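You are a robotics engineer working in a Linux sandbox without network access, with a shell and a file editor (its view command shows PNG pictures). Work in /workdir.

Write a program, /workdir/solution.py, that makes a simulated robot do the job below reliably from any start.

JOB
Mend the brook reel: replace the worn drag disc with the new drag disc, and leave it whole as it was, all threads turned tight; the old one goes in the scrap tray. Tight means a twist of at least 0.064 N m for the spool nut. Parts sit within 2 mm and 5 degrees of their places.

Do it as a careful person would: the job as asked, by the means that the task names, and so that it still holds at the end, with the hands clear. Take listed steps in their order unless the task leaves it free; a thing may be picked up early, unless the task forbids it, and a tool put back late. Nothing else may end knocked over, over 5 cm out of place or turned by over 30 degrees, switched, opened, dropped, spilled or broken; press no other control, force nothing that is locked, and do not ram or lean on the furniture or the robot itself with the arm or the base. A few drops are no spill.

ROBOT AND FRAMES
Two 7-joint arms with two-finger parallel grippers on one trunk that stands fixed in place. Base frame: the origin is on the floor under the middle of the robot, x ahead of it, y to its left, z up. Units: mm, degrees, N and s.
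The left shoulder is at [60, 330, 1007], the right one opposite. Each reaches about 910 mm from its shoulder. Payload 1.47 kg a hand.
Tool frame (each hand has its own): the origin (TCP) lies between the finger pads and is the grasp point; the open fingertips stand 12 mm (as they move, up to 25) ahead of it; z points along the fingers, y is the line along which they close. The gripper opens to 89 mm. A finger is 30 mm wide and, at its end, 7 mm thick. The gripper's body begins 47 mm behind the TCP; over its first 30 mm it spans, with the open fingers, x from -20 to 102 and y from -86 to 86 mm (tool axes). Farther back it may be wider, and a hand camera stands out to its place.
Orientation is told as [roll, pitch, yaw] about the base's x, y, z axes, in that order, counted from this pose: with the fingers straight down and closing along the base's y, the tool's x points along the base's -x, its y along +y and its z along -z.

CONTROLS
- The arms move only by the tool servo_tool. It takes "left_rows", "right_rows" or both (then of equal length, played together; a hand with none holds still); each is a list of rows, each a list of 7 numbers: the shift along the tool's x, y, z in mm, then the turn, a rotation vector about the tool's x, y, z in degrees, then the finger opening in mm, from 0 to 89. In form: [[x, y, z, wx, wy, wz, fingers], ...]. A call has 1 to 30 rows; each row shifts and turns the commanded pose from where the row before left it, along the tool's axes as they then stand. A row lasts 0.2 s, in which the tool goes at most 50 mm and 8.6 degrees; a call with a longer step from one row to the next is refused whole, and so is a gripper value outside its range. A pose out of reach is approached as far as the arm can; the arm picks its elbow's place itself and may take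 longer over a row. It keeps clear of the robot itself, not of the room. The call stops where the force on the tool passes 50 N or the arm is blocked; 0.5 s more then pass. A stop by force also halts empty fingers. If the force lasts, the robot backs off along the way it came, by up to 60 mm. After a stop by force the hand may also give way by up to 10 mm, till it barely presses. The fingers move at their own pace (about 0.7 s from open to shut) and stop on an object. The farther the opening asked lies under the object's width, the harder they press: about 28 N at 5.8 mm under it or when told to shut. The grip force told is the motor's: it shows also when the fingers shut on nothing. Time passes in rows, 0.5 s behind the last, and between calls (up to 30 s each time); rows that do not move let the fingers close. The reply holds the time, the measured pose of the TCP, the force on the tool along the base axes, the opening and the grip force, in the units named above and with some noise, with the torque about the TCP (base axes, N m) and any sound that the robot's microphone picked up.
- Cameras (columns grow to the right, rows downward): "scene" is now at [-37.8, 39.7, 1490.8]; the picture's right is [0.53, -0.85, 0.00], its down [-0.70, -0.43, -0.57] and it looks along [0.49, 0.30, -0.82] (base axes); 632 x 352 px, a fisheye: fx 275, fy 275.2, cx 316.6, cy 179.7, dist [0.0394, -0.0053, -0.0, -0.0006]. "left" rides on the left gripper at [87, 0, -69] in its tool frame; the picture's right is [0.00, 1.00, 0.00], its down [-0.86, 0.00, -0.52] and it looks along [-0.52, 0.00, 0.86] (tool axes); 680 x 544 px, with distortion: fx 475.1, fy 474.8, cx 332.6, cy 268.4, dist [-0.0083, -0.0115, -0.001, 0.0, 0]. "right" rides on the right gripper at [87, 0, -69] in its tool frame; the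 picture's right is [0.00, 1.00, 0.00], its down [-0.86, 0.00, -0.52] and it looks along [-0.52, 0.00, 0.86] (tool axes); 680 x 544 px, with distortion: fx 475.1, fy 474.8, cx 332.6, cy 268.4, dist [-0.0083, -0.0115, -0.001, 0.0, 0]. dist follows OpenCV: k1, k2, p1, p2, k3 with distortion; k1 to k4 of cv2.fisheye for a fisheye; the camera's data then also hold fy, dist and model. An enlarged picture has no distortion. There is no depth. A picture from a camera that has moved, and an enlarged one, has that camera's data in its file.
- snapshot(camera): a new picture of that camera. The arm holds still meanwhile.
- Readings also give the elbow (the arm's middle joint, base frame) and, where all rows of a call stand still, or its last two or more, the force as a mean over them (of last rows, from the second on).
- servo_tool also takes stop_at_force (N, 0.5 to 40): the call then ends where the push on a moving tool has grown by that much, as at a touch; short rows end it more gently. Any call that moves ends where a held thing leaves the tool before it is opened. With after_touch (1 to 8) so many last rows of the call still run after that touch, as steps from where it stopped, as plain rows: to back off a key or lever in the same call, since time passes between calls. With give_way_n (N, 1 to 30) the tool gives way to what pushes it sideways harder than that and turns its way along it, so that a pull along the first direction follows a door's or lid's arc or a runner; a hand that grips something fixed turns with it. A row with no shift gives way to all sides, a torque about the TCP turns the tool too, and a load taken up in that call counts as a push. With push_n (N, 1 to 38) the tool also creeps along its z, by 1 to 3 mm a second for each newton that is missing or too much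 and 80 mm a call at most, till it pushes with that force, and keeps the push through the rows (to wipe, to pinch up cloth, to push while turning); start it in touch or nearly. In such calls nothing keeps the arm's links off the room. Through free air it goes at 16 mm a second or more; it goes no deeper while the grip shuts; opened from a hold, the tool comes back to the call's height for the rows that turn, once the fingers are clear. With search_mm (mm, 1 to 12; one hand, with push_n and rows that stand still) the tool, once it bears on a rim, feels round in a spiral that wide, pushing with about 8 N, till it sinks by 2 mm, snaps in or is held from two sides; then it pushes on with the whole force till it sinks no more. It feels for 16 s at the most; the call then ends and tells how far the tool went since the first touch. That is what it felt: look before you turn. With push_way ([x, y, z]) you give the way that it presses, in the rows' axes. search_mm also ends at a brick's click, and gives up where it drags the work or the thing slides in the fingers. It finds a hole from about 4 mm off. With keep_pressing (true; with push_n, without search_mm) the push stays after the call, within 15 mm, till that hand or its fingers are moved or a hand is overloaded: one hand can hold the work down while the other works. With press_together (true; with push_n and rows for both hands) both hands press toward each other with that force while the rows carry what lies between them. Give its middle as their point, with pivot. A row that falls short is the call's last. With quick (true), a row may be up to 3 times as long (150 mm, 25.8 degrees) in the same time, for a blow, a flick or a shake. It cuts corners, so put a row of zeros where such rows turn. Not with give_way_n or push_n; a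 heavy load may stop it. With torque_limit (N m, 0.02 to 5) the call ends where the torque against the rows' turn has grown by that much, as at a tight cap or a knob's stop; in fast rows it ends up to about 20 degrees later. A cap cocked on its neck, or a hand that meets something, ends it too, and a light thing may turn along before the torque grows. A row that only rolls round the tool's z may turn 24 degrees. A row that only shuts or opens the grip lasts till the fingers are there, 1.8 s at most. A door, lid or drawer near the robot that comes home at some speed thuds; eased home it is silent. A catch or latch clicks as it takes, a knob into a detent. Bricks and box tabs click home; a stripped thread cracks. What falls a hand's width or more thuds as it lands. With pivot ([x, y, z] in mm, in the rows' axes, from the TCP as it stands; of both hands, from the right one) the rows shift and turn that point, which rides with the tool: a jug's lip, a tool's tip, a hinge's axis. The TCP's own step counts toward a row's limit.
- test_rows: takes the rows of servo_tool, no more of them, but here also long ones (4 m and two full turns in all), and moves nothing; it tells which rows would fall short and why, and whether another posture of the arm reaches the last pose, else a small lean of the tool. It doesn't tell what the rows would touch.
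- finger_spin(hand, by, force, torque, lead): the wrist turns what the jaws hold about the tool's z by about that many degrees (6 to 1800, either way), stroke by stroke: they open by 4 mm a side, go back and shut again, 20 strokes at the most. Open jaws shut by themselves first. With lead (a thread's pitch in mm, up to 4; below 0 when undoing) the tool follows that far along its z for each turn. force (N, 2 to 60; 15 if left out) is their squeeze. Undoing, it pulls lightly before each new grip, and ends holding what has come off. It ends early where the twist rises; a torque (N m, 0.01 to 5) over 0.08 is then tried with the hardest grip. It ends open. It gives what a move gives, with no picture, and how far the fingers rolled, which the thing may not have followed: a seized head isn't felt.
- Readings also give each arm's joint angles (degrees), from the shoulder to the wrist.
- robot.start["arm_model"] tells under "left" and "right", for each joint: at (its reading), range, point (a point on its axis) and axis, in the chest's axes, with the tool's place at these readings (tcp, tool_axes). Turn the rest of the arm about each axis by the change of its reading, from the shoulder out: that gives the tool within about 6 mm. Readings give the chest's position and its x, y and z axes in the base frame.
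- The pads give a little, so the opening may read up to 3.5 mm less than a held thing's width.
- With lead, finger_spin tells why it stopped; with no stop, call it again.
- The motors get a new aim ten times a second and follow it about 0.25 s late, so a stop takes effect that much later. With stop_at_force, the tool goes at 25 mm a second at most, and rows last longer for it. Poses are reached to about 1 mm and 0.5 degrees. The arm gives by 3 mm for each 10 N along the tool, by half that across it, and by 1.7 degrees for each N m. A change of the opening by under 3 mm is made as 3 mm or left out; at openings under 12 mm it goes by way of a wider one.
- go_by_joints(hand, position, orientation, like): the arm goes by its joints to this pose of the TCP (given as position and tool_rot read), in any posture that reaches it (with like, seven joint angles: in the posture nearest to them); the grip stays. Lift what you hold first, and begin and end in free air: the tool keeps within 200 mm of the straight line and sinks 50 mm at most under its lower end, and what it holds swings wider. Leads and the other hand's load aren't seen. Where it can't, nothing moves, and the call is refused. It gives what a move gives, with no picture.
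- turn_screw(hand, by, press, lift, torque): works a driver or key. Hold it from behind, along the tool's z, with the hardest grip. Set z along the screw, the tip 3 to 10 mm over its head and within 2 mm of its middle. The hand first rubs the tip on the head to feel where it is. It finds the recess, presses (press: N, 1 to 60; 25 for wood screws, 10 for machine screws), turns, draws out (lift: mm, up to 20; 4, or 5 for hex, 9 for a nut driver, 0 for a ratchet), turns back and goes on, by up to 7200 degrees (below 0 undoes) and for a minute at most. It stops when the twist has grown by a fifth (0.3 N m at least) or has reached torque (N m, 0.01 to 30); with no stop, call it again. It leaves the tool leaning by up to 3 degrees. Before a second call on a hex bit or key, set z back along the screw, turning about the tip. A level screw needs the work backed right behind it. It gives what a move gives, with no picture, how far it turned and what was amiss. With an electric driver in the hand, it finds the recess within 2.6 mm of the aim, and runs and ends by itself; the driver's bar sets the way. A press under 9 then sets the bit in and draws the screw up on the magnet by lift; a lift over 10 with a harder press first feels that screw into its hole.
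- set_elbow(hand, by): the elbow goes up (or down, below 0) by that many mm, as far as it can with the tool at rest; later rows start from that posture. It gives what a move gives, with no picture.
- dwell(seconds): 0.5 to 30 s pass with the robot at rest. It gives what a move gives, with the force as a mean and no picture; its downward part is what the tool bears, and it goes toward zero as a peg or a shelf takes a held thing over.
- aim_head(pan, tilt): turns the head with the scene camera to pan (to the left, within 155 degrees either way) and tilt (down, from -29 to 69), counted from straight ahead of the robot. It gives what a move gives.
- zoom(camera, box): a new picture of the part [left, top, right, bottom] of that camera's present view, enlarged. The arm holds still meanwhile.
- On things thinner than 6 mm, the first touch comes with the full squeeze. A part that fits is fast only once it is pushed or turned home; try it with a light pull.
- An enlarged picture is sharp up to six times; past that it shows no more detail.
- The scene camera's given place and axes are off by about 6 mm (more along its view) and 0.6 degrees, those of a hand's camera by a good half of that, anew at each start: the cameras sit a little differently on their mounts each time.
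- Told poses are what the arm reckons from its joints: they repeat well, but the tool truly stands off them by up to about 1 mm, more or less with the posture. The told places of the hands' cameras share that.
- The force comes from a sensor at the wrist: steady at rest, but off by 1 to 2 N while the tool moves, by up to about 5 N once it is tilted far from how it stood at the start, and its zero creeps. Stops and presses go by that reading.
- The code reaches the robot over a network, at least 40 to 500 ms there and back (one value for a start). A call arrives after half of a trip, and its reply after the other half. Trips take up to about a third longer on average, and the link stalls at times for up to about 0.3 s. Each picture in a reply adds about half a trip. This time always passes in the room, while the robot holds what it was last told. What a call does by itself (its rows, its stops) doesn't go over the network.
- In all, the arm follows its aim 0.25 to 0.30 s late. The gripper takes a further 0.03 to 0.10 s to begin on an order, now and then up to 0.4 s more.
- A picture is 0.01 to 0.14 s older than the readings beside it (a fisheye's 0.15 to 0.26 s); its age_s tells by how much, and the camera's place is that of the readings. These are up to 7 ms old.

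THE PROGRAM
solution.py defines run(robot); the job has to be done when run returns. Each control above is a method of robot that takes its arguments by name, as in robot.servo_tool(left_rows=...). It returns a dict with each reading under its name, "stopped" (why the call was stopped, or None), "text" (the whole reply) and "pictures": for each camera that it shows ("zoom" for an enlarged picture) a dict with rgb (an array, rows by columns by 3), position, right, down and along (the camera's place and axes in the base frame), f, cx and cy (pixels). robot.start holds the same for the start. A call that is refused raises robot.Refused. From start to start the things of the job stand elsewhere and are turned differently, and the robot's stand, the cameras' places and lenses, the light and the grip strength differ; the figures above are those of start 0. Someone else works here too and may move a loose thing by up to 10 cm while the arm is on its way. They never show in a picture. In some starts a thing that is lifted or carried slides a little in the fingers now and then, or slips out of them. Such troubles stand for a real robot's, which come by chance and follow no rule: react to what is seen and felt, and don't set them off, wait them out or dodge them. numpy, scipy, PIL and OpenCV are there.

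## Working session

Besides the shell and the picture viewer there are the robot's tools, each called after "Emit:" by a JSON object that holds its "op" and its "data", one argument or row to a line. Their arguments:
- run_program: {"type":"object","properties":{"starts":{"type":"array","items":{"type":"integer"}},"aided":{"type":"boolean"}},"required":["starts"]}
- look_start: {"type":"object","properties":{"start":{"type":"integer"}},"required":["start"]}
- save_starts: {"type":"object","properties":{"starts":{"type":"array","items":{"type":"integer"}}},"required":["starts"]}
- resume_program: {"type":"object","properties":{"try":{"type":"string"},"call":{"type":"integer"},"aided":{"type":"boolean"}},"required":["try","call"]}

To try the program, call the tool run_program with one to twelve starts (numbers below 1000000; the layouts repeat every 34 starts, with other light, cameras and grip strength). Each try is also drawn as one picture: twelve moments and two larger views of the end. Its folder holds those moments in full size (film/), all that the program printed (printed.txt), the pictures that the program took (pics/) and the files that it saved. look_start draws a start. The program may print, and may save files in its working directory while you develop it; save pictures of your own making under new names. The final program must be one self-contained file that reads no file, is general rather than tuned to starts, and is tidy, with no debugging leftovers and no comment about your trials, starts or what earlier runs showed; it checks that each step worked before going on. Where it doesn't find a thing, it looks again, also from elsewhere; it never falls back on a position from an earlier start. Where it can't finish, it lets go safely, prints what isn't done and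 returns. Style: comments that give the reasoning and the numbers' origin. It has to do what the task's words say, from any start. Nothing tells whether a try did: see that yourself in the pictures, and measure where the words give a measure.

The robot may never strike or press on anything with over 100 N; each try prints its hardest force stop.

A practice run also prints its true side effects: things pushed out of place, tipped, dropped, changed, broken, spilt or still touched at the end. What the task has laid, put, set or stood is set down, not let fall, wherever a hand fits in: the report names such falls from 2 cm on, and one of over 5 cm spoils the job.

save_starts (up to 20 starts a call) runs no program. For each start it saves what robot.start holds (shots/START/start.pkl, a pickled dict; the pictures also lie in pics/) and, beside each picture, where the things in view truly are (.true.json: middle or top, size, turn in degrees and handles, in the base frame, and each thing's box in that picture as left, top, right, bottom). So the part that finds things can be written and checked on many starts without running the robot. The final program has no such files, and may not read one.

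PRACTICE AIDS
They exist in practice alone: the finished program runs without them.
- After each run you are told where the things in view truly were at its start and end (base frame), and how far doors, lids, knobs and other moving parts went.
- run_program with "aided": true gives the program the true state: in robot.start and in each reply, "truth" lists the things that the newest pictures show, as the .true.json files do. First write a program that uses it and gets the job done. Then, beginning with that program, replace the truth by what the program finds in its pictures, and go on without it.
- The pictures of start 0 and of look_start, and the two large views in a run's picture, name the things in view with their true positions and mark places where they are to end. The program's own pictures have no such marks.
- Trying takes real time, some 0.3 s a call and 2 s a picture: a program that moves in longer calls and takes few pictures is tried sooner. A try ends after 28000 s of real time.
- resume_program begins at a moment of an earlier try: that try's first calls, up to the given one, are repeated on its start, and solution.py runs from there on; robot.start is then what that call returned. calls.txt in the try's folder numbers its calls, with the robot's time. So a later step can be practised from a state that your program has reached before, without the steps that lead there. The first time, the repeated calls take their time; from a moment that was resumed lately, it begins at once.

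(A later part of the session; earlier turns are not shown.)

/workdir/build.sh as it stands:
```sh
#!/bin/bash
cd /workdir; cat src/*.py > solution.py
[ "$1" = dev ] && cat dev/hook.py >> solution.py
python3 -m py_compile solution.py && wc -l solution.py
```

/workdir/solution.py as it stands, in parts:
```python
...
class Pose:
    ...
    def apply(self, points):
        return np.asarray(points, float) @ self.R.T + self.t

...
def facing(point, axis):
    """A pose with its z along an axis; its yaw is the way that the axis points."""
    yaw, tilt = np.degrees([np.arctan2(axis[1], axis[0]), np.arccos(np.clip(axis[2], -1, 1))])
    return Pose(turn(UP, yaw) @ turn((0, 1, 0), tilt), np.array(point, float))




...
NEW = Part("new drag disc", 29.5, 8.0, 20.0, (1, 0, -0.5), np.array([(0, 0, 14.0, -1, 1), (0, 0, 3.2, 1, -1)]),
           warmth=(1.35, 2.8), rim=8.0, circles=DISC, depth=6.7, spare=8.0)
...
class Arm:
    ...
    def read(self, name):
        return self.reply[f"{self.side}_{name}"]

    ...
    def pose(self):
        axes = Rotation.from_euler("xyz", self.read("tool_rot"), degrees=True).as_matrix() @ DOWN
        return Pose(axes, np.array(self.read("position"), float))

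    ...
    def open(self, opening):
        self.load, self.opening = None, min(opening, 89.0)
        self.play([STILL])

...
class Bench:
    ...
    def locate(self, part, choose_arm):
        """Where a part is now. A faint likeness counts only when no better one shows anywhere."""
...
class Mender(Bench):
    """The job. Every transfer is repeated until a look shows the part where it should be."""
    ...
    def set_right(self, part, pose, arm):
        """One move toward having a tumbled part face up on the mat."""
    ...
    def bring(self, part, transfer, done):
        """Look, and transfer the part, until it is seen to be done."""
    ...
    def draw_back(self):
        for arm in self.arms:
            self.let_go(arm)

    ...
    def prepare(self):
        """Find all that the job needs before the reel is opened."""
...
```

```bash
cd /workdir; cat src/30_vision.py src/35_tumbled.py
```

```text
def camera_pose(picture):
    return Pose(np.array([picture[k] for k in ("right", "down", "along")], float).T,
                np.array(picture["position"], float))


def project(lens, camera, points):
    """Pixels of base-frame points, by OpenCV's lens model; points far off the axis get -1."""
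    q = camera.inverse().apply(points)
    x, y = np.moveaxis(q[..., :2] / np.maximum(q[..., 2:], 1e-3), -1, 0)
    k1, k2, p1, p2, k3 = lens.get("dist", (0, 0, 0, 0, 0))
    r2 = np.minimum(x * x + y * y, 2.0)
    gain = 1 + r2 * (k1 + r2 * (k2 + r2 * k3))
    u = lens["f"] * (x * gain + 2 * p1 * x * y + p2 * (r2 + 2 * x * x)) + lens["cx"]
    v = lens.get("fy", lens["f"]) * (y * gain + p1 * (r2 + 2 * y * y) + 2 * p2 * x * y) + lens["cy"]
    return np.where((r2 < 2.0)[..., None], np.stack([u, v], -1), -1).astype(np.float32)


class View:
    """One picture of a hand camera, with the camera's pose put right by its calibrated mount."""

    def __init__(self, picture, mount):
        self.picture = picture
        self.rgb = np.asarray(picture["rgb"], np.float32)
        self.told = camera_pose(picture)
        self.camera = self.told @ mount

    def grain(self, point):
        """Millimetres that one pixel covers at a point."""
        return float(np.linalg.norm(point - self.camera.t) / self.picture["f"])

    def meet(self, points, height):
        """Where the lines of sight through points pass a height."""
        sight = points - self.camera.t
        return points + sight * (height - points[..., 2:]) / sight[..., 2:]

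    def sample(self, points, spacing=0.0):
        """Colours at a 2-D array of points, blurred to suit their spacing; NaN outside the picture."""
        blur = 0.5 * spacing / self.grain(points.reshape(-1, 3).mean(0))
        rgb = cv2.GaussianBlur(self.rgb, (0, 0), blur) if blur > 0.6 else self.rgb
        pixels = project(self.picture, self.camera, points)
        return cv2.remap(rgb, pixels, None, cv2.INTER_LINEAR, borderValue=(np.nan,) * 3)

    def plan(self, plane, half, spacing):
        """The picture laid flat on a plane, where circles are round: its points and their colours."""
        steps = np.arange(-half, half + spacing / 2, spacing)
        x, y = np.meshgrid(steps, steps)
        points = plane.apply(np.stack([x, y, np.zeros_like(x)], -1))
        return points, self.sample(points, spacing)

    def colour(self, pose, radius):
        """Median colour along a circle round a pose."""
        circle = pose.apply([[radius * heading(angle) for angle in range(0, 360, 6)]])
        return np.median(np.nan_to_num(self.sample(circle)[0]), axis=0)


def ring_points(part, gap, eye):
    """Points about gap apart on those of the part's edges that are clean as seen from eye (part frame).

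    Returns each point's circle and its outward direction.
    """
    counts = np.maximum(24, (2 * np.pi * part.rings[:, 2] / gap).astype(int))
    angles = np.concatenate([np.arange(n) * 2 * np.pi / n for n in counts])
    rings, outward = np.repeat(part.rings, counts, axis=0), np.stack([np.cos(angles), np.sin(angles)], -1)
    # A wall that is seen under less than 0.1 rad is too thin in the picture to shift the edge much.
    wall_seen = rings[:, 4] * (outward @ eye[:2] - rings[:, 2]) > 0.1 * eye[2]
    return rings[~wall_seen], outward[~wall_seen]


def trace(view, part, pose, reach):
    """Find each circle's edge within reach of where the pose puts it.

    Returns the rays to the edge points (camera frame), their circles, and how many were sought.
    """
    rings, outward = ring_points(part, 0.8, pose.inverse().apply(view.camera.t))
    step = max(0.04, view.grain(pose.t) / 3)
    offsets = np.arange(-reach - 8 * step, reach + 8.5 * step, step)

    def at(offset):
        flat = rings[:, None, :2] + outward[:, None] * (rings[:, 2:3] + offset)[..., None]
        return pose.apply(np.concatenate([flat, np.zeros_like(flat[..., :1])], -1))

    tone = view.sample(at(offsets[None])) @ np.array(part.tone, np.float32)
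    slope = np.nan_to_num(gaussian_filter1d(tone, 2.5, axis=1, order=1) * rings[:, 3:4])
    best = slope[:, 8:-8].argmax(1) + 8
    before, peak, after = (slope[np.arange(len(best)), best + k] for k in (-1, 0, 1))
    # A slope of 1 is a step of some 8 grey levels, which is above the grain of these cameras.
    found = (peak > 1.0) & (peak >= before) & (peak >= after)
    nudge = 0.5 * (after - before) / np.maximum(2 * peak - before - after, 1e-6)
    edges = at((offsets[best] + step * np.clip(nudge, -0.5, 0.5))[:, None])[:, 0]
    return view.camera.inverse().apply(edges[found]), rings[found], len(rings)


def misfit(camera, pose, rays, rings):
    """How far (mm) each ray meets the part's face from its circle."""
    eye = pose.inverse() @ camera
    rays = rays @ eye.R.T
    hits = eye.t[:2] - rays[:, :2] * (eye.t[2] / rays[:, 2:])
    return np.linalg.norm(hits - rings[:, :2], axis=1) - rings[:, 2]


def fit(views, part, guess, free_height=False, free_tilt=False):
    """Fit the part's circles to the edges in the views. Returns its pose and the share of edge that fits."""
    free = np.array([True, True, free_height, free_tilt, free_tilt, part is SPOOL])
    slack = max(0.15, 0.5 * max(view.grain(guess.t) for view in views))
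    reach = min(2.0, part.width / 8)
    pose = guess

    def moved(values):
        step = np.zeros(6)
        step[free] = values
        return pose @ Pose(from_rotvec(step[3:]), step[:3])

    def errors(values):
        trial = moved(values)
        return np.concatenate([misfit(v.camera, trial, rays, rings) for v, (rays, rings, _) in zip(views, edges)])

    for width in (reach, max(reach / 2, 3 * slack), 3 * slack):
        if min(pose.inverse().apply(view.camera.t)[2] for view in views) < 10:
            return pose, 0.0            # the face is turned away from a camera
        edges = [trace(view, part, pose, width) for view in views]
        if sum(len(rays) for rays, _, _ in edges) < 12:
            return pose, 0.0
        result = least_squares(errors, np.zeros(free.sum()), loss="cauchy", f_scale=max(slack, width / 4),
                               max_nfev=30)
        pose = moved(result.x)
    return pose, float(np.sum(np.abs(result.fun) < 1.5 * slack) / sum(n for _, _, n in edges))


def spot(view, part, plane, half, count=3):
    """Likely poses of a part whose face lies in a plane, within half of that plane's origin.

    Each place is scored by how well the tone's gradient points across the part's circles there.
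    """
    spacing = max(min(0.3, part.width / 30), view.grain(plane.t), half / 450)
    points, rgb = view.plan(plane, half + part.width / 2, spacing)
    tone = cv2.GaussianBlur(rgb @ np.array(part.tone, np.float32), (0, 0), 1.0)
    slope = np.nan_to_num(np.stack(np.gradient(tone)[::-1]))
    slope /= np.hypot(*slope) + 3.0          # faint edges count nearly as much as glaring ones
    rings, outward = ring_points(part, spacing, plane.inverse().apply(view.camera.t))
    size = int(part.width / 2 / spacing) + 2

    def stencil(yaw):
        spin = turn(UP, yaw)[:2, :2]
        cells = np.rint((rings[:, :2] + outward * rings[:, 2:3]) @ spin.T / spacing).astype(int) + size
        kernels = np.zeros((2, 2 * size + 1, 2 * size + 1), np.float32)
        for kernel, weights in zip(kernels, (outward @ spin.T * rings[:, 3:4]).T):
            np.add.at(kernel, (cells[:, 1], cells[:, 0]), weights / len(rings))
        return kernels

    # The spool's outer dots repeat every 30 degrees; that places it, and its turn is settled after.
    yaws = range(0, 30, 4) if part is SPOOL else [0]
    score = np.max([sum(cv2.filter2D(s, -1, k) for s, k in zip(slope, stencil(yaw))) for yaw in yaws], axis=0)
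    score[:size], score[-size:], score[:, :size], score[:, -size:] = -1, -1, -1, -1
    poses = []
    for _ in range(count):
        row, column = np.unravel_index(score.argmax(), score.shape)
        if score[row, column] < 0.1:
            break
        pose = Pose(plane.R, points[row, column])
        if part is SPOOL:
            patch = slope[:, row - size:row + size + 1, column - size:column + size + 1]
            pose = pose.spun(max(range(0, 180, 2), key=lambda angle: np.sum(patch * stencil(angle))))
        poses.append(pose)
        cv2.circle(score, (int(column), int(row)), size // 2, -1, -1)
    return poses


def shows_face(view, part, pose):
    """Whether the colour is right: that tells cork from the worn lining and from a disc's steel back."""
    red, green, blue = view.colour(pose, 0.32 * part.width) + 1
    if part is NUT:
        return view.colour(pose, 1.0)[1] + 1 > 0.6 * green      # its back has a dark hole
    return part.warmth[0] <= red / blue <= part.warmth[1]


def fit_spool(view, guess):
    """Fit the spool and settle its turn: the outer dots repeat every 30 degrees, and all dots every 180."""
    def gold_at_knob(pose):
        rgb = view.sample(pose.apply([[(*KNOB[:2], height) for height in range(4, 12)]]))
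        return np.nan_to_num(rgb[..., 0] - rgb[..., 2]).max()

    guess = fit([view], SPOOL, guess, free_height=True)[0]
    pose, share = max((fit([view], SPOOL, guess.spun(yaw), free_height=True) for yaw in range(0, 180, 30)),
                      key=lambda found: found[1])
    return min(pose, pose.spun(180), key=gold_at_knob), share


def candidates(view, part, plane, half, count=3):
    """Poses near a plane at which a part fits the view at least roughly, the best first."""
    fits = [fit_spool(view, pose) if part is SPOOL else fit([view], part, pose, free_height=True)
            for pose in spot(view, part, plane, half, count)]
    return [pose for pose, share in sorted(fits, key=lambda found: -found[1])
            if share > 0.35 and shows_face(view, part, pose)]


def triangulate(views, poses):
    """The point nearest to the lines of sight from each view to its pose."""
    sights = [unit(pose.t - view.camera.t) for view, pose in zip(views, poses)]
    across = [np.eye(3) - np.outer(sight, sight) for sight in sights]
    return np.linalg.solve(sum(across), sum(a @ view.camera.t for a, view in zip(across, views)))


def calibrate(sightings, guess, known=False):
    """The camera's true seat on its mount, from (view, pose) pairs of the spool in the reel.

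    Turning the wrist between the views shows where the camera sits across the tool. Along the tool
    only a known height shows it, so the guess must have the spool's true height.
    Returns the mount (camera frame), the spool's pose and the median misfit in mm.
    """
    edges = [trace(view, SPOOL, pose, 0.5)[:2] for view, pose in sightings]
    # The mounts are told to sit within some 4 mm and 0.4 degrees; that holds what the views leave open.
    spread = np.array([4, 4, 4, 0.4, 0.4, 0.4, 50, 50, 50])

    def unpack(x):
        return Pose(from_rotvec(x[3:6]), x[:3]), guess if known else guess @ upright((x[6], x[7], 0), x[8])

    def errors(x):
        mount, pose = unpack(x)
        return np.concatenate([misfit(view.told @ mount, pose, *edge) for (view, _), edge in zip(sightings, edges)]
                              + [0.2 * x / spread])

    rough = least_squares(errors, np.zeros(9), loss="soft_l1")
    result = least_squares(errors, rough.x, loss="cauchy", f_scale=0.2)
    return *unpack(result.x), float(np.median(np.abs(result.fun)))


def foot_direction(views, point):
    """Direction from the spindle to the reel's foot; point is the middle of the white cradle plate.

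    The plate's edges give four directions. It reaches out 58 mm under the foot, and 46 at most elsewhere.
    Of views from several sides the brightest counts, since the spool hides a part of the plate in each.
    """
    edges = 0j
    for view in views:
        points, rgb = view.plan(upright(point), 65, 0.5)
        down, across = np.nan_to_num(np.gradient(cv2.GaussianBlur(rgb.min(-1), (0, 0), 1.5)))
        slope = (across + 1j * down) * (np.linalg.norm(points - point, axis=-1) > 40)
        edges += np.sum(np.abs(slope) ** 2 * np.exp(4j * np.angle(slope)))

    def whiteness(angle):
        strip = upright(point, angle).apply([[(52, y, 0) for y in range(-40, 41, 2)]])
        return np.max([np.nan_to_num(view.sample(strip).min(-1)) for view in views], axis=0).mean()

    return max((wrap(np.degrees(np.angle(edges)) / 4 + 90 * k) for k in range(4)), key=whiteness)


def find_tray(view, point, half):
    """Pose of the floor of the orange tray (x along it), if it shows whole near a point on the bench."""
    spacing = 1.5
    points, rgb = view.plan(upright(point + UP * TRAY_HEIGHT * 0.7), half, spacing)
    red, green, blue = np.moveaxis(np.nan_to_num(rgb), -1, 0)
    # Redder than the gold spool, yellower than the nut, and stronger in colour than wood or cork.
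    orange = (red > 1.35 * green) & (green > 1.25 * blue) & (red > 2.9 * blue) & (red > 50)
    orange = cv2.morphologyEx(orange.astype(np.uint8), cv2.MORPH_OPEN, np.ones((2, 2), np.uint8))
    orange = cv2.morphologyEx(orange, cv2.MORPH_CLOSE, np.ones((5, 5), np.uint8))
    for outline in cv2.findContours(orange, cv2.RETR_EXTERNAL, cv2.CHAIN_APPROX_SIMPLE)[0]:
        centre, sides, angle = cv2.minAreaRect(outline)
        excess = np.sort(sides)[::-1] * spacing - TRAY_SIZE
        filled = cv2.contourArea(outline) > 0.6 * sides[0] * sides[1]
        # Seen aslant, its near wall adds to the outline.
        if filled and excess.min() > -9 and excess.max() < 18:
            middle = points[0, 0, :2] + spacing * np.array(centre)
            return upright((*middle, point[2] + TRAY_WALL), angle + (0 if sides[0] > sides[1] else 90))
    return None


def free_room(view, point, half):
    """Points of the bench round a point, and how far each is from anything that is not bare green mat."""
    spacing = 2.0
    points, rgb = view.plan(upright(point), half, spacing)
    rgb = np.nan_to_num(rgb)
    hue = rgb / (rgb.sum(-1, keepdims=True) + 1)        # shadows leave this nearly alone
    green = (hue[..., 1] > hue[..., 0] + 0.05) & (hue[..., 1] > hue[..., 2] - 0.03)
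    if not green.any():
        return points, np.zeros(green.shape)
    bare = np.linalg.norm(hue - np.median(hue[green], axis=0), axis=-1) < 0.06
    bare = cv2.medianBlur(np.pad(bare, 1).astype(np.uint8), 5)     # drops the mat's grid lines
    return points, spacing * cv2.distanceTransform(bare, cv2.DIST_L2, 5)[1:-1, 1:-1]


# ---- A part that has slipped may lie in any attitude. It is then found by its outline, as a drum.

# Scores of an outline: the frame's own edges reach some 0.4, a part that is half hidden has 0.45 or more.
FAINT, CLEAR = 0.44, 0.52


def drum_edges(part, middles, axes, eye):
    """Points on the edges of drums (hypothesis, point, xyz), the directions along the edges, and which show."""
    middles, axes = middles[:, None], axes[:, None]
    across = unit(np.cross(axes, middles - eye + 1e-6))
    toward = np.cross(axes, across)         # square to the axis, on the eye's side
    near_end = np.where(np.sum(axes * (eye - middles), -1) > 0, 0.0, part.height)
    edges = []
    for depth, radius, is_rim in part.circles:
        angles = np.radians(np.arange(5, 360, 10 if is_rim else 40))[:, None]
        points = middles + axes * (part.height / 2 - depth) + radius * (np.cos(angles) * across + np.sin(angles) * toward)
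        shown = (near_end == depth) | ((angles.T < np.pi) & bool(is_rim))
        edges.append((points, np.cos(angles) * toward - np.sin(angles) * across, shown))
    depths = np.arange(1, part.rim, part.width / 12)[:, None]
    for side in (-1, 1):
        points = middles + axes * (part.height / 2 - depths) + across * side * part.width / 2
        edges.append((points, np.broadcast_to(axes, points.shape), np.ones(points.shape[:2], bool)))
    return [np.concatenate(column, axis=1) for column in zip(*edges)]


def edge_map(rgb, blur):
    """Edges of any colour and sign as complex numbers: twice their direction, and a strength of up to 1."""
    down, across = np.nan_to_num(np.gradient(cv2.GaussianBlur(rgb, (0, 0), blur), axis=(0, 1)))
    doubled = np.sum((down - 1j * across) ** 2, axis=-1)
    return (doubled / (np.abs(doubled) + 60 / blur ** 2)).astype(np.complex64)


def doubled_direction(vectors):
    flat = vectors[..., 0] + 1j * vectors[..., 1]
    return flat ** 2 / (np.abs(flat) ** 2 + 1e-9)


def spot_drum(views, part, point, half, count):
    """The likeliest middles and axes of a part that lies within half of a point on the bench."""
    # One view tells heights only roughly. Several tell them to 2 mm, up to a part that leans on the spindle.
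    heights = point[2] + (np.arange(4.0, 50.0, 2.0) if len(views) > 1 else np.array([0.5, 1.0]) * part.width)
    spacing = max(part.width / 30, 0.8, views[0].grain(point))
    plans = [[view.plan(upright((*point[:2], z)), half + part.width / 2, spacing) for view in views] for z in heights]
    grid = plans[0][0][0]
    size = (fft.next_fast_len(len(grid)),) * 2
    spectra = fft.fft2([[edge_map(rgb, 1.0) for _, rgb in row] for row in plans], size)
    # 300 axes on a golden spiral lie some 12 degrees apart.
    axes = np.array([np.sqrt(1 - z * z) * heading(137.5 * k) + z * UP for k, z in enumerate(np.linspace(-1, 1, 300))])
    if len(views) == 1 and part is not NUT:
        axes = axes[np.abs(axes[:, 2]) > 0.8]       # in one view any straight edge passes for a disc seen edge on
    middle = np.array([*point[:2], np.mean(heights)])
    stencils = []
    for view in views:
        points, along, shown = drum_edges(part, np.tile(middle, (len(axes), 1)), axes, view.camera.t)
        points, ahead = view.meet(points, middle[2]), view.meet(points + 0.1 * along, middle[2])
        cells = np.rint((points - middle)[..., 1::-1] / spacing).astype(int) % size[0]
        stencils.append((cells, doubled_direction(ahead - points) * shown / shown.sum(1, keepdims=True)))
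    best, choice = np.full((len(heights), *size), -np.inf), np.zeros((len(heights), *size), int)
    for k in range(len(axes)):
        kernels = np.zeros((len(views), *size), np.complex64)
        for kernel, (cells, weights) in zip(kernels, stencils):
            np.add.at(kernel, tuple(cells[k].T), weights[k])
        score = fft.ifft2(np.sum(spectra * fft.fft2(kernels).conj(), axis=1)).real
        lowest = heights + axes[k, 2] * part.height / 2 - part.hang(facing(point, axes[k]).R)
        score[lowest < point[2] - 5] = -np.inf
        choice[score > best] = k
        best = np.maximum(best, score)
    margin = int(part.width / 2 / spacing)
    best = best[:, margin:len(grid) - margin, margin:len(grid) - margin]
    peaks = np.argwhere((best == maximum_filter(best, size=(3, 5, 5))) & (best > 0))
    peaks = peaks[np.argsort(-best[tuple(peaks.T)])[:count]] + (0, margin, margin)
    return [(np.array([*grid[row, column, :2], heights[level]]), axes[choice[level, row, column]])
            for level, row, column in peaks]


def fit_drum(views, part, point, half):
    """Poses of a part near a point on the bench, with scores of up to 1. Guesses are refined by random steps."""
    maps = [edge_map(view.rgb, max(0.35 / view.grain(point), 1.0)) for view in views]
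    random = np.random.default_rng(0)

    def scores(middles, axes):
        total = 0.0
        for view, edges in zip(views, maps):
            points, along, shown = drum_edges(part, middles, axes, view.camera.t)
            pixels, ahead = (project(view.picture, view.camera, at) for at in (points, points + along))
            found = cv2.remap(edges.view(np.float32).reshape(*edges.shape, 2), pixels, None, cv2.INTER_LINEAR)
            match = (found.view(np.complex64)[..., 0] * doubled_direction(ahead - pixels).conj()).real
            total += np.sum(match * shown, axis=1) / shown.sum(1)
        return total / len(views)

    results = []
    for middle, axis in spot_drum(views, part, point, half, 20):
        for spread in (1.2, 1.2, 1.0, 0.8, 0.6, 0.4, 0.3, 0.2):
            middles = middle + spread * random.normal(size=(120, 3))
            axes = unit(axis + 0.12 * spread * random.normal(size=(120, 3)))
            score = scores(middles, axes)
            top = np.argsort(-score)[:8]
            middle, axis = middles[top].mean(0), unit(axes[top].mean(0))
        results.append((float(score[top].mean()), face_end(views, part, middle, axis)))
    return results


def face_end(views, part, middle, axis):
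    """The pose of a part from its drum. The end that is seen most squarely tells which is the face."""
    ends = [facing(middle + way * part.height / 2, way) for way in (axis, -axis)]
    if part is SPOOL:
        return ends[0]      # its flanges differ in size
    view = max(views, key=lambda view: abs(unit(view.camera.t - middle) @ axis))
    near, far = ends if (view.camera.t - middle) @ axis > 0 else ends[::-1]
    return near if shows_face(view, part, near) else far
```

```bash
cd /workdir; ls runs | tail -8; wc -l runs/021_start0/log.txt; cat dev/lg.py; cat dev/hook.py | head -80
```

```text
020_start51
020_start52
020_start53
020_start54
020_start56
020_start57
021_start0
021_start6
688 runs/021_start0/log.txt
import sys,re
# usage: lg.py run from to [level]   level 0: steps only, 1: + fits, 2: + calls
f=sys.argv[1];f=f if '/' in f else f'runs/{f}/log.txt'
a,b=int(sys.argv[2]),int(sys.argv[3]);lv=int(sys.argv[4]) if len(sys.argv)>4 else 0
n=0;t=''
for l in open(f):
    l=l.rstrip()
    m=re.match(r'    #(\d+) \w+( t[\d.]+)?',l)
    if m:n=int(m[1]);t=m[2] or t
    if not a<=n<=b:continue
    if m:
        if lv<2:continue
        l=re.sub(r'\.0\b|,|(?<=\[) +','',l.strip());l=re.sub(' +',' ',l).replace('stopped in row','STOP').replace('the force on the tool changed by as much as was asked','force')
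        l=re.sub(r'servo |J7 -?\d+','',l)[:190]
    elif 'TRUE' in l:
        l=re.sub(r'scrap tray[^;]*(; |$)','',l.strip()) if 'tray' not in sys.argv else l.strip()
        l=l.replace('drag disc ','').replace('reel ','').replace('spool nut','nut')
        if len(l)<8 or lv<2:continue
    elif l.startswith('< fit'):
        if lv<1:continue
    elif re.match(r'> (study|clear_of|seated|locate |release|grip_yaw|carry|reach_round|twist|sight_spool|in_tray|to_side|free_place|locate_tray)|< (locate |carry|sight_spool|find_tray|pick)',l):continue
    else:l=f'{n}{t} '+l[:150]
    print(l)


# ======== development logging ========
import time as _time, traceback as _tb
_t0=_time.time();_L=open('log.txt','w');_R=[None];_prev={};_n=[0]
np.set_printoptions(precision=1,suppress=True,linewidth=250)
def _f(x):
    if isinstance(x,Pose): return 'P(%.1f %.1f %.1f y%.1f t%.1f)'%(*x.t,x.yaw,x.tilt)
    if isinstance(x,Part): return x.name.split()[0] if x is not NUT else 'nut'
    if isinstance(x,Arm): return x.side
    if isinstance(x,View): return 'V'
    if isinstance(x,(float,np.floating)): return '%.2f'%x
    if isinstance(x,np.ndarray): return str(x) if x.size<5 else 'A'
    if isinstance(x,(list,tuple)): return '['+' '.join(_f(v) for v in x)+']'
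    if callable(x): return getattr(x,'__name__','f')
    return str(x)
def _w(s): _L.write(s+'\n');_L.flush()
class _Robot:
    def __init__(s,r): s._r=r;s.start=r.start;s.Refused=r.Refused
    def __getattr__(s,name):
        def call(**kw):
            rep=getattr(s._r,name)(**kw);_n[0]+=1
            side=kw.get('hand') or kw.get('camera') or ('left' if 'left_rows' in kw else 'right' if 'right_rows' in kw else _R[0]);_R[0]=side
            ex=[l[:110] for l in rep['text'].split('\n') if l and not l.startswith(('left_','right_','chest','head','time_s','right joints','left joints'))] if name not in('zoom','snapshot') else ''
            tr=[]
            for t in rep.get('truth',[]):
                if 'size' in t and any(n in t['name'] for n in('spool','disc','frame','tray')):
                    v=' '.join('%d'%x for x in (*(t.get('centre') or t['top']),t['yaw'],t.get('tilt',0)))
                    key=t['name']+str('top' in t)
                    if _prev.get(key)!=v: tr.append(t['name']+' '+v)
                    _prev[key]=v
            rows=kw.get(side+'_rows')
            if 'time_s' not in rep:_w('    #%d %s real %d'%(_n[0],name,_time.time()-_t0))
            else:_w('    #%d %s t%.1f %s %s %s %s F%s T%s w%s/%s J7 %d %s'%(_n[0],name[:5],rep['time_s'],side[0],'' if rows is None else 'n%d %s'%(len(rows),np.sum(rows,0)[:6]),rep[side+'_position'],rep[side+'_tool_rot'],rep[side+'_contact_force'],rep[side+'_torque'][2],rep[side+'_width'],rep[side+'_grasp_force'],rep[side+'_joint angles'][6],ex or ''))
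            if tr:_w('      TRUE '+'; '.join(tr))
            return rep
        return call
def _wrap(owner,name,enter=True):
    g=owner[name] if isinstance(owner,dict) else getattr(owner,name)
    def h(*a,**k):
        b=a if isinstance(owner,dict) else a[1:]
        if enter:_w('> %s %s'%(name,' '.join(_f(x) for x in b)))
        try: r=g(*a,**k)
        except Exception as e:
            _w('! %s %r'%(name,e));raise
        if not enter or r is not None:_w('< %s %s = %s'%(name,'' if enter else ' '.join(_f(x) for x in b[1:]),_f(r)))
        return r
    h.__name__=name
    if isinstance(owner,dict): owner[name]=h
    else: setattr(owner,name,h)
for _m in [k for c in (Bench,Mender) for k,v in vars(c).items() if callable(v) and k not in('__init__','level','nearest_arm','travel','sweep','steps','on_spindle','reel_yaw','draw_back','let_go','next_stroke','grip_pose','stroke_start','tray_arm','overview','relief','sightings','spool_turn','clear_of_reel')]: _wrap(Mender,_m)
for _m in('fit','find_tray','foot_direction'): _wrap(globals(),_m,False)
_cal=calibrate
def calibrate(*a,**k):
    r=_cal(*a,**k);_w('< calibrate %s %s %s %.3f'%(r[0].t,np.round(to_rotvec(r[0].R)*10,1),_f(r[1]),r[2]));return r
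_run=run
def run(robot):
    try:_run(_Robot(robot))
    except Exception:
        _w(_tb.format_exc());print(_tb.format_exc()[-600:])
    print('real s',int(_time.time()-_t0),'cpu',int(_time.process_time()))
```

```bash
cd /workdir; grep -n "^!" runs/021_start0/log.txt | head; grep -n "set_right\|tip_over" runs/021_start0/log.txt | head -20; python3 dev/lg.py 021_start0 60 105 2 | cut -c1-200
```

```text
184:! pick Mishap('the new drag disc is not in the fingers')
185:! set_right Mishap('the new drag disc is not in the fingers')
170:> set_right new P(662.8 -185.7 730.2 y45.0 t179.2) right
185:! set_right Mishap('the new drag disc is not in the fingers')
377:> set_right nut P(636.3 -55.6 730.2 y45.0 t179.2) right
429:> set_right nut P(584.1 -116.6 730.2 y45.0 t179.2) right
430:> tip_over nut P(584.1 -116.6 730.2 y-171.8 t180.0) right
497:> set_right nut P(585.8 -115.7 738.4 y-172.0 t89.8) right
498:> tip_over nut P(585.8 -115.7 738.4 y-172.0 t89.8) right
584:> set_right nut P(599.2 -113.8 730.6 y-103.3 t179.7) right
585:> tip_over nut P(599.2 -113.8 730.6 y-172.1 t180.0) right
649:> set_right nut P(600.5 -113.8 738.5 y-171.8 t90.0) right
650:> tip_over nut P(600.5 -113.8 738.5 y-171.8 t90.0) right
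#60 zoom real 109
< fit nut P(710.7 -55.8 784.2 y-0.0 t0.0) = [P(710.8 -55.9 784.2 y-0.0 t0.0) 1.00]
< fit nut P(703.8 -60.0 784.2 y-0.0 t0.0) = [P(702.2 -60.7 787.9 y-0.0 t0.0) 0.34]
< fit nut P(718.2 -72.3 784.2 y-0.0 t0.0) = [P(723.2 -70.7 775.2 y-0.0 t0.0) 0.25]
#61 t84.9 r n3 [14.9 58.5 0.2 -0. -0.2 0.1] [694.4 -30.3 869.1] [0.3 -0.2 9] F[0.2 0.1 -0.2] T-0.01 w88.8/0.1 
#62 zoom real 112
< fit nut P(710.7 -55.8 784.2 y-0.0 t0.0) = [P(710.8 -55.9 784.0 y-0.0 t0.0) 1.00]
< fit nut P(700.8 -54.6 784.2 y-0.0 t0.0) = [P(699.7 -54.3 786.2 y-0.0 t0.0) 0.43]
< fit nut P(718.2 -57.6 784.2 y-0.0 t0.0) = [P(708.3 -56.2 796.7 y-0.0 t0.0) 0.23]
< fit nut P(710.8 -55.9 784.2 y-0.0 t0.0) = [P(710.8 -55.9 784.2 y-0.0 t0.0) 1.00]
< fit nut P(710.6 -55.9 784.2 y-0.0 t0.0) = [P(710.6 -55.9 784.2 y-0.0 t0.0) 1.00]
62 t84.9 < study  = P(710.7 -55.9 784.2 y-0.0 t0.0)
62 t84.9 > to_mat nut P(710.7 -55.9 784.2 y-0.0 t0.0) right right
#63 t86.7 r n5 [88.5 -52.5 -71.5 0.3 0.2 0.1] [614.7 -95.7 941.1] [-0.2 -0.3 9.1] F[-0.1 0.1 0.2] T-0.01 w88.8/0 
#64 snapshot real 115
64 t86.7 < free_place  = [636.3 -54.9 730.2]
64 t86.7 > pick right nut P(710.7 -55.9 784.2 y-0.0 t0.0)
64 t86.7 > unscrew
64 t86.7 > take_nut P(710.0 -56.2 805.2 y-89.9 t180.0)
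#65 t90.2 r n14 [-46.3 78.1 120.6 0.1 0.4 99. ] [709.8 -56.6 818.5] [-0.5 0 -90.1] F[0.1 0 -0.1] T0 w24.7/0.1 
#66 t91 r n1 [0.3 0.1 -1.8 -0.5 -0. -0.2] [709.2 -56.3 820.4] [0.2 -0.1 -90] F[0 -0.1 0] T-0.01 w24.7/0 
#67 t93 r n7 [0.1 0.8 15.2 0.2 0.1 -0.1] [710.3 -56.4 804.8] [0.2 -0.1 -90] F[-0.2 0.2 0.2] T0 w24.7/0 
#68 t94.3 r n2 [0. 0. 0. 0. 0. 0.] [710.2 -56.1 805.7] [0.2 -0.1 -90] F[-0.3 0.1 0] T0 w15.6/26 
#69 t95.7 r n4 [0. 0. 0. 0. 0. -90.] [710.7 -56 805.8] [0.1 0.1 0.4] F[-0.8 0.7 0.2] T-0.01 w15.6/26 
TRUE spool 710 -56 759 -129 0; nut 710 -56 775 0 0; frame 716 -56 754 -89 0
#70 t98.5 r n7 [0. -0.4 0.3 0. 0. 90.3] [710.2 -55.9 804.7] [0 0.1 -90.1] F[0.2 -0.2 0] T-0.01 w15.6/25.7 
TRUE frame 717 -56 754 -89 0
#71 t99.9 r n4 [0. 0. 0. 0. 0. -90.] [710.1 -55.7 804.9] [0 0 0.2] F[0.3 -0.2 0.2] T-0.01 w15.6/25.7 
TRUE nut 710 -56 776 90 0; frame 716 -55 754 -89 0
#72 t102.5 r n7 [0. 0. 0. 0. 0. 90.1] [710.1 -56.5 805.3] [0 0.1 -90.2] F[0.1 -0.2 0] T-0.01 w15.6/25.9 
TRUE nut 710 -55 775 90 0
#73 t103.9 r n4 [0. 0. 0. 0. 0. -90.] [710.4 -56 805.3] [-0.1 -0.1 0] F[0.5 0.6 0.2] T-0.02 w15.6/25.9 
TRUE spool 709 -56 759 -129 0; nut 709 -56 776 -180 0; frame 716 -56 754 -89 0
#74 t106.7 r n7 [0. 0. 0. 0. 0. 89.9] [710.2 -56.3 804.8] [0 0 -90.2] F[-0.3 0.8 0.1] T-0.01 w15.6/25.4 
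TRUE spool 710 -56 759 -129 0; nut 710 -56 776 -180 0
#75 t108.2 r n4 [0. 0. 0. 0. 0. -90.] [710.4 -55.9 804.9] [0 0 0] F[-0.2 0.2 0.4] T0.02 w15.6/26.1 
TRUE nut 710 -56 776 -90 0
#76 t110.9 r n7 [0. 0. 0. 0. 0. 89.9] [710.1 -56.5 804.8] [0.1 0.1 -90.1] F[-0.2 -0.1 -0.2] T-0.01 w15.6/24.9 
TRUE spool 710 -55 759 -129 0; nut 710 -55 776 -90 0; frame 716 -55 754 -89 0
#77 t112.3 r n4 [0. 0. 0. 0. 0. -90.] [710.4 -56.1 805] [0.2 0 0] F[0.4 0.5 0.1] T-0.02 w15.6/25.9 
TRUE spool 709 -56 759 -129 0; nut 710 -56 776 0 0; frame 716 -56 754 -89 0
#78 t114.9 r n7 [0. 0. 0. 0. 0. 89.9] [710.4 -56.3 805.4] [0 0.2 -90] F[-0.1 0.4 0.2] T0 w15.6/25.5 
TRUE spool 710 -56 759 -129 0; frame 717 -56 754 -89 0
#79 t116.3 r n4 [0. 0. 0. 0. 0. -90.] [710.3 -56.1 805.5] [0 0 0.1] F[0.2 0.2 0.3] T-0.02 w15.6/25.9 
TRUE nut 710 -56 776 90 0; frame 716 -56 754 -89 0
#80 t119.1 r n7 [0. 0. 0. 0. 0. 90.] [709.8 -56.4 804.3] [-0.1 0.1 -90] F[-0.6 0.4 0] T0 w15.6/25.7 
#81 t120.5 r n4 [0. 0. 0. 0. 0. -90.] [709.9 -56.3 804.6] [0 0.1 0.5] F[-0.1 0.4 0.2] T-0.02 w15.6/25.7 
TRUE nut 710 -56 777 -179 0
#82 t123.2 r n7 [0. 0. -0.3 0. 0. 90.4] [710.3 -56.2 805.3] [0 0.1 -89.9] F[-0.2 0.2 -0.1] T-0.01 w15.6/25.6 
TRUE nut 710 -56 776 -179 0
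#83 t124.5 r n4 [0. 0. 0. 0. 0. -90.] [710.3 -56.2 805.4] [0.2 0 0.1] F[-0.3 0.6 0.1] T-0.01 w15.6/25.8 
TRUE nut 710 -56 777 -89 0
#84 t127.4 r n7 [0. 0. 0. 0. 0. 90.] [709.8 -56.7 805.2] [-0.2 0.2 -90.1] F[0 -0.1 0.1] T-0.01 w15.6/25.6 
TRUE nut 710 -56 777 -90 0
#85 t128.8 r n4 [0. 0. 0. 0. 0. -90.] [710.1 -56.2 805.3] [-0.1 0 -0.1] F[0.1 0.5 0.2] T0 w15.6/25.4 
TRUE spool 709 -56 759 -129 0; nut 709 -56 777 0 0
#86 t131.5 r n7 [0. 0. 0. 0. 0. 89.8] [710.3 -56.4 805.4] [-0.1 0.1 -89.8] F[0 0.2 -0.1] T0 w15.6/25.7 
TRUE spool 710 -56 759 -129 0; nut 710 -56 777 0 0
#87 t132.9 r n4 [0. 0. 0. 0. 0. -90.] [710.4 -56.1 805.6] [0 0 0.2] F[0.3 0.3 0.1] T0.01 w15.6/25.5 
TRUE nut 710 -56 777 90 0
#88 t135.6 r n7 [0. 0. 0. 0. 0. 90.1] [710.8 -56.1 806.1] [0.1 0.1 -89.9] F[-0.2 0.1 0.3] T0 w15.6/25.9 
TRUE frame 717 -56 754 -89 0
#89 t137 r n4 [0. 0. 0. 0. 0. -90.] [710.4 -55.8 806.1] [0 -0.2 0.1] F[0 0 2] T0 w15.6/25.6 
TRUE nut 710 -56 777 -180 0; frame 716 -56 754 -89 0
#90 t139.7 r n7 [0. 0. 0.5 0. 0. 90. ] [709.8 -56.1 804.6] [-0.1 0.2 -89.7] F[0.2 0.4 0.3] T-0.01 w15.6/25.8 
TRUE spool 709 -56 759 -129 0; nut 709 -56 777 -180 0
#91 t141 r n4 [0. 0. 0. 0. 0. -90.] [710.2 -56.1 804.8] [0 0.2 0.4] F[-0.5 1 -0.1] T-0.01 w15.6/25.2 
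TRUE spool 710 -56 759 -129 0; nut 710 -56 777 -90 0
#92 t143.7 r n7 [0. 0. 0. 0. 0. 90.3] [710.6 -56.1 805.3] [-0.2 0.1 -90] F[-0.2 0.5 0.3] T0 w15.6/25.7 
TRUE frame 717 -56 754 -89 0
#93 t145.1 r n4 [0. 0. 0. 0. 0. -90.] [710.2 -56 805.5] [-0.1 -0.1 0.1] F[0.1 0.5 2.1] T0 w15.6/25.5 
TRUE nut 710 -56 777 0 0; frame 716 -56 754 -89 0
#94 t147.8 r n7 [0. 0. 0. 0. 0. 90.] [709.9 -56.3 804.8] [-0.2 0 -90] F[-0.4 0 0] T-0.01 w15.6/25.9 
#95 t149.2 r n4 [0. 0. 0. 0. 0. -90.] [710.2 -56 805] [-0.1 0 0.2] F[0 0.6 0.4] T0 w15.6/24.9 
TRUE spool 709 -56 759 -129 0; nut 710 -56 778 90 0
#96 t151.8 r n7 [0. 0. 0. 0. 0. 90.1] [710.3 -56.5 804.7] [0 0.1 -90.2] F[-0.1 0.1 -0.1] T0.01 w15.6/25.5 
TRUE spool 710 -56 759 -129 0; frame 716 -55 754 -89 0
#97 t153.2 r n4 [0. 0. 0. 0. 0. -90.] [710.5 -55.9 804.9] [0.1 -0.1 -0.1] F[0.6 0.5 -0.1] T-0.01 w15.6/25.1 
TRUE nut 710 -56 778 -180 0; frame 716 -56 754 -89 0
#98 t155.8 r n7 [0. -0.3 0. 0. 0. 89.8] [709.7 -55.9 805.3] [0.1 0.1 -89.8] F[0 0 0.1] T-0.02 w15.6/25.4 
#99 t157.2 r n4 [0. 0. 0. 0. 0. -90.] [709.7 -55.8 805.4] [-0.1 0 0] F[0.2 0.2 0.6] T-0.01 w15.6/25.6 
TRUE nut 710 -56 778 -90 0
#100 t159.8 r n7 [0. 0. 0. 0. 0. 89.9] [709.6 -56.5 804.7] [-0.1 0.2 -89.9] F[0.2 0.4 0.5] T0 w15.6/25.7 
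TRUE spool 709 -56 759 -129 0; nut 709 -56 778 -90 0
#101 t161.2 r n4 [0. 0. 0. 0. 0. -90.] [710 -56.4 805] [0.1 0.1 0.1] F[0.6 0.5 0.4] T0.02 w15.6/25.7 
TRUE nut 709 -56 778 0 1
#102 t164 r n7 [0. 0. 0. 0. 0. 90.] [710.2 -56.3 805.5] [-0.2 0 -90] F[-0.1 1 1.1] T0 w15.6/25.4 
TRUE spool 710 -56 759 -129 0; nut 710 -56 778 0 0
#103 t165.3 r n4 [0. 0. 0. 0. 0. -90.] [710.1 -56.3 805.7] [0 -0.1 0.2] F[0.7 1 2.6] T0.01 w15.6/25.6 
TRUE nut 710 -56 778 90 0
#104 t168 r n7 [0. 0. 0.3 0. 0. 90.1] [709.8 -56 804.8] [0 0 -89.9] F[-0.2 0.5 -0.1] T0 w15.6/25.4 
TRUE spool 710 -56 759 -128 0
#105 t169.3 r n4 [0. 0. 0. 0. 0. -90.] [709.7 -55.9 804.9] [-0.1 0 0.2] F[-0.2 0.5 0.4] T-0.01 w15.6/25.3 
TRUE nut 709 -56 778 -180 0
```

```bash
cd /workdir; sed -n 160,192p runs/021_start0/log.txt | cut -c1-230
```

```text
< fit new P(676.2 -195.3 738.2 y-0.0 t0.0) = [P(677.6 -194.6 735.8 y-0.0 t0.0) 0.21]
    #49 servo t68.7 r n3 [14.4 58.1  0.5  0.4  0.1  0. ] [655.3, -156.2, 823.0] [-0.3, 0.0, -0.6] F[0.2, 0.1, 0.2] T0.0 w88.8/0.0 J7 -168 
    #50 zoom real 90
< fit new P(662.7 -186.0 738.2 y-0.0 t0.0) = [P(660.4 -185.2 741.7 y-0.0 t0.0) 0.83]
< fit new P(654.9 -180.9 738.2 y-0.0 t0.0) = [P(655.5 -181.5 741.4 y-0.0 t0.0) 0.07]
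< fit new P(646.5 -183.6 738.2 y-0.0 t0.0) = [P(640.0 -180.6 748.6 y-0.0 t0.0) 0.20]
< fit new P(662.3 -185.6 738.2 y-0.0 t0.0) = [P(662.7 -185.4 738.2 y-0.0 t0.0) 0.78]
< fit new P(662.5 -185.9 738.2 y-0.0 t0.0) = [P(662.9 -186.0 738.2 y-0.0 t0.0) 0.77]
< study  = P(662.8 -185.7 738.2 y-0.0 t0.0)
< locate  = P(662.8 -185.7 738.2 y-0.0 t0.0)
> set_right new P(662.8 -185.7 730.2 y45.0 t179.2) right
> free_place new [ 560.  -116.2  730.2] right right
    #51 servo t70.6 r n6 [ 149.1   24.7 -117.3   -0.3   -0.    -9.8] [505.0, -140.5, 940.3] [0.1, -0.2, 9.2] F[-0.2, -0.1, -0.1] T0.0 w88.8/0.0 J7 -166 
    #52 snapshot real 93
< free_place  = [ 592.  -116.2  730.2]
> pick right new P(662.8 -185.7 730.2 y179.5 t180.0)
> plan_grip right new P(662.8 -185.7 730.2 y179.5 t180.0)
< plan_grip  = P(662.8 -185.7 756.4 y-0.5 t180.0)
> reach_round right new P(662.8 -185.7 756.4 y-0.5 t180.0) True
    #53 servo t73.4 r n6 [-152.7  -59.3  121.3    0.1    0.2    9.7] [662.8, -186.2, 820.0] [-0.1, 0.1, -0.4] F[0.0, 0.0, 0.1] T0.01 w36.7/0.1 J7 -172 
    #54 servo t74.4 r n2 [-0.   0.5 36.1 -0.1 -0.1  0.1] [662.9, -186.2, 783.2] [0.0, 0.0, -0.7] F[-0.1, 0.2, -0.1] T-0.01 w36.7/0.0 J7 -172 
      TRUE new drag disc 616 -206 734 60 0
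    #55 servo t77.9 r n11 [ 0.1  0.5 26.8  0.   0.  -0.2] [662.7, -185.9, 756.2] [0.0, 0.0, -0.7] F[0.0, -0.1, 0.2] T-0.01 w36.7/0.1 J7 -169 
    #56 servo t79.1 r n2 [0. 0. 0. 0. 0. 0.] [662.7, -185.9, 756.2] [0.0, 0.0, -0.7] F[0.3, 0.1, 0.2] T-0.01 w18.7/0.1 J7 -169 
! pick Mishap('the new drag disc is not in the fingers')
! set_right Mishap('the new drag disc is not in the fingers')
    #57 servo t80.0 r n1 [0. 0. 0. 0. 0. 0.] [662.7, -185.9, 756.2] [0.0, 0.0, -0.7] F[0.2, 0.0, 0.3] T0.0 w36.7/0.0 J7 -169 
    #58 servo t82.0 r n7 [  0.   0. -63.   0.   0.   0.] [662.5, -185.4, 819.5] [0.0, -0.1, -0.7] F[-0.1, 0.1, 0.0] T-0.01 w36.7/0.1 J7 -168 
> bring nut to_side clear_of_reel
> locate nut choose_arm
> study right nut P(710.0 -56.2 784.2 y-130.1 t0.0)
    #59 servo t83.6 r n5 [-60.6  97.1 -49.6  -0.    0.1  -9.6] [718.7, -85.5, 869.4] [0.0, 0.2, 9.0] F[-0.1, 0.0, -0.1] T-0.01 w88.8/0.1 J7 -169 
    #60 zoom real 109
```

```bash
cd /workdir; cat > dev/lab2.py <<'EOF'

def _lab(robot):
    m=Mender(robot);m.prepare();arm=m.worker
    def flip(part):
        for _ in range(6):
            try:
                m.draw_back();pose=m.locate(part,lambda p:arm)
                print(part.name[:9],'at',int(pose.tilt))
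                if pose.tilt>160: return
                m.set_right(part,facing(pose.apply((0,0,-part.height)),-pose.R[:,2]+1e-4),arm)
            except Mishap as e: print(e)
    try:
        m.bring(NEW,m.to_side,m.lies_ready)
        flip(NEW);m.bring(NEW,m.to_side,m.lies_ready);print('new ok')
    except (Mishap,Stuck) as e: print(e);m.draw_back()
    m.draw_back()
_run=_lab
EOF
./build.sh dev; cat dev/lab2.py >> solution.py; python3 -c "import ast;ast.parse(open('solution.py').read())"
```

```text
1489 solution.py
```

Emit:
{"op": "run_program", "data": {
  "starts": [0,6,13],
  "aided": true
}}

```text
start 0: the program ran to its end; ended at 274 s after 182 calls; force stops 0; side effects: none; picture: runs/022_start0/film.png
truly, at the start (base frame, mm): new drag disc middle [662.0, -185.0, 734.0], turned 69.0 degrees; reel spool middle [710.0, -55.0, 759.0], turned -130.0 degrees; spool nut middle [710.0, -55.0, 775.0], turned -90.0 degrees; scrap tray top [649.0, 141.0, 734.0], turned -73.0 degrees; paste tub middle [610.0, 340.0, 746.0], turned -78.0 degrees; scrap tray middle [649.0, 141.0, 741.0], turned -73.0 degrees; exhaust header middle [616.0, -405.0, 745.0], turned -80.0 degrees; leader packet middle [700.0, 334.0, 744.0], turned -98.0 degrees
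truly, at the end (base frame, mm): new drag disc middle [606.0, -118.0, 734.0], turned 81.0 degrees; reel spool middle [710.0, -55.0, 759.0], turned -130.0 degrees; spool nut middle [710.0, -55.0, 775.0], turned -90.0 degrees; scrap tray top [649.0, 141.0, 734.0], turned -73.0 degrees; reel frame middle [717.0, -55.0, 754.0], turned -90.0 degrees; scrap tray middle [649.0, 141.0, 741.0], turned -73.0 degrees; paste tub middle [610.0, 340.0, 746.0], turned -78.0 degrees; brook reel leaflet middle [882.0, -2.0, 863.0], turned -90.0 degrees; exhaust header middle [616.0, -405.0, 745.0], turned -80.0 degrees; roll cage middle [700.0, -390.0, 753.0], turned -85.0 degrees; leader packet middle [700.0, 334.0, 744.0], turned -98.0 degrees; brown carton back bottom flap middle [604.0, 540.0, 741.0], turned to 0.0 degrees (shut 90.0, open 0.0); parachute pack middle [795.0, -390.0, 739.0], turned -75.0 degrees; brown carton back wall middle [685.0, 540.0, 741.0], turned to 178.0 degrees (shut 90.0, open 0.0); wind deflector middle [615.0, -484.0, 739.0], turned -104.0 degrees; racing seat middle [700.0, -475.0, 747.0], turned -100.0 degrees
truly, parts that move: brown carton right bottom flap turns from 90 (shut) to 0 (open) degrees: -0 at the start, -0 to -0 on the way, -0 at the end; brown carton back bottom flap turns from 90 (shut) to 0 (open) degrees: 0 at the start, 0 to 0 on the way, 0 at the end; brown carton right wall turns from 90 (shut) to 0 (open) degrees: 2 at the start, 2 to 2 on the way, 2 at the end; brown carton back wall turns from 90 (shut) to 0 (open) degrees: 178 at the start, 178 to 178 on the way, 178 at the end
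new drag  at 0
new drag  at 0
new drag  at 90
new drag  at 177
new ok
real s 326 cpu 16

start 6: the program ran to its end; ended at 562 s after 308 calls; force stops 0; side effects: none; picture: runs/022_start6/film.png
truly, at the start (base frame, mm): new drag disc middle [609.0, -102.0, 734.0], turned 81.0 degrees; reel spool middle [710.0, 95.0, 759.0], turned -130.0 degrees; spool nut middle [710.0, 95.0, 775.0], turned -90.0 degrees; scrap tray top [623.0, 294.0, 734.0], turned -121.0 degrees; exhaust header middle [616.0, -255.0, 745.0], turned -80.0 degrees; scrap tray middle [623.0, 294.0, 741.0], turned -121.0 degrees; wind deflector middle [615.0, -334.0, 739.0], turned -104.0 degrees; roll cage middle [700.0, -240.0, 753.0], turned -85.0 degrees; racing seat middle [700.0, -325.0, 747.0], turned -100.0 degrees
truly, at the end (base frame, mm): new drag disc middle [601.0, 157.0, 734.0], turned 103.0 degrees; reel spool middle [710.0, 95.0, 759.0], turned -130.0 degrees; spool nut middle [710.0, 95.0, 775.0], turned -90.0 degrees; scrap tray top [623.0, 294.0, 734.0], turned -121.0 degrees; scrap tray middle [623.0, 294.0, 741.0], turned -121.0 degrees; reel frame middle [716.0, 95.0, 754.0], turned -90.0 degrees; brook reel leaflet middle [904.0, 150.0, 863.0], turned -91.0 degrees; wind deflector middle [615.0, -334.0, 739.0], turned -104.0 degrees; exhaust header middle [616.0, -255.0, 745.0], turned -80.0 degrees; small wing middle [608.0, -420.0, 738.0], turned -95.0 degrees; paste tub middle [610.0, 490.0, 746.0], turned -78.0 degrees; leader packet middle [700.0, 484.0, 744.0], turned -98.0 degrees; racing seat middle [700.0, -325.0, 747.0], turned -100.0 degrees; roll cage middle [700.0, -240.0, 753.0], turned -85.0 degrees; fuel tank middle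 [700.0, -410.0, 737.0], turned -82.0 degrees; nymph case middle [800.0, 488.0, 743.0], turned -84.0 degrees
truly, parts that move: brown carton right bottom flap turns from 90 (shut) to 0 (open) degrees: -0 at the start, -0 to -0 on the way, -0 at the end; brown carton right wall turns from 90 (shut) to 0 (open) degrees: 2 at the start, 2 to 2 on the way, 2 at the end; brown carton back top flap turns from 90 (shut) to 0 (open) degrees: 0 at the start, 0 to 0 on the way, 0 at the end; brown carton back wall turns from 90 (shut) to 0 (open) degrees: 178 at the start, 178 to 178 on the way, 178 at the end; brown carton back bottom flap turns from 90 (shut) to 0 (open) degrees: 0 at the start, 0 to 0 on the way, 0 at the end; brown carton right top flap turns from 90 (shut) to 0 (open) degrees: -0 at the start, -0 to -0 on the way, -0 at the end
new drag  at 0
new drag  at 0
new drag  at 90
new drag  at 177
new ok
real s 681 cpu 53

start 13: the program ran to its end; ended at 272 s after 170 calls; force stops 0; side effects: none; picture: runs/022_start13/film.png
truly, at the start (base frame, mm): new drag disc middle [739.0, 272.0, 734.0], turned 21.0 degrees; reel spool middle [710.0, 95.0, 759.0], turned -130.0 degrees; spool nut middle [710.0, 95.0, 775.0], turned -90.0 degrees; scrap tray top [603.0, 260.0, 734.0], turned -115.0 degrees; scrap tray middle [603.0, 260.0, 741.0], turned -115.0 degrees; paste tub middle [610.0, 490.0, 746.0], turned -78.0 degrees; leader packet middle [700.0, 484.0, 744.0], turned -98.0 degrees; exhaust header middle [616.0, -255.0, 745.0], turned -80.0 degrees
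truly, at the end (base frame, mm): new drag disc middle [620.0, 90.0, 734.0], turned -3.0 degrees; reel spool middle [710.0, 95.0, 759.0], turned -130.0 degrees; spool nut middle [710.0, 95.0, 775.0], turned -90.0 degrees; scrap tray top [603.0, 260.0, 734.0], turned -115.0 degrees; reel frame middle [716.0, 95.0, 754.0], turned -90.0 degrees; scrap tray middle [603.0, 260.0, 741.0], turned -115.0 degrees; brook reel leaflet middle [886.0, 57.0, 863.0], turned -91.0 degrees; wind deflector middle [615.0, -334.0, 739.0], turned -104.0 degrees; exhaust header middle [616.0, -255.0, 745.0], turned -80.0 degrees; small wing middle [608.0, -420.0, 738.0], turned -95.0 degrees; racing seat middle [700.0, -325.0, 747.0], turned -100.0 degrees; roll cage middle [700.0, -240.0, 753.0], turned -85.0 degrees; fuel tank middle [700.0, -410.0, 737.0], turned -82.0 degrees; leader packet middle [700.0, 484.0, 744.0], turned -98.0 degrees; thin wheel middle [795.0, -327.0, 751.0], turned -90.0 degrees; parachute pack middle [795.0, -240.0, 739.0], turned -75.0 degrees
truly, parts that move: brown carton right bottom flap turns from 90 (shut) to 0 (open) degrees: -0 at the start, -0 to -0 on the way, -0 at the end; brown carton back wall turns from 90 (shut) to 0 (open) degrees: 178 at the start, 178 to 178 on the way, 178 at the end
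new drag  at 0
the new drag disc is not in the fingers
new drag  at 0
new drag  at 0
new drag  at 90
new drag  at 179
Trying again: the new drag disc is not in the fingers.
new ok
real s 325 cpu 17
```

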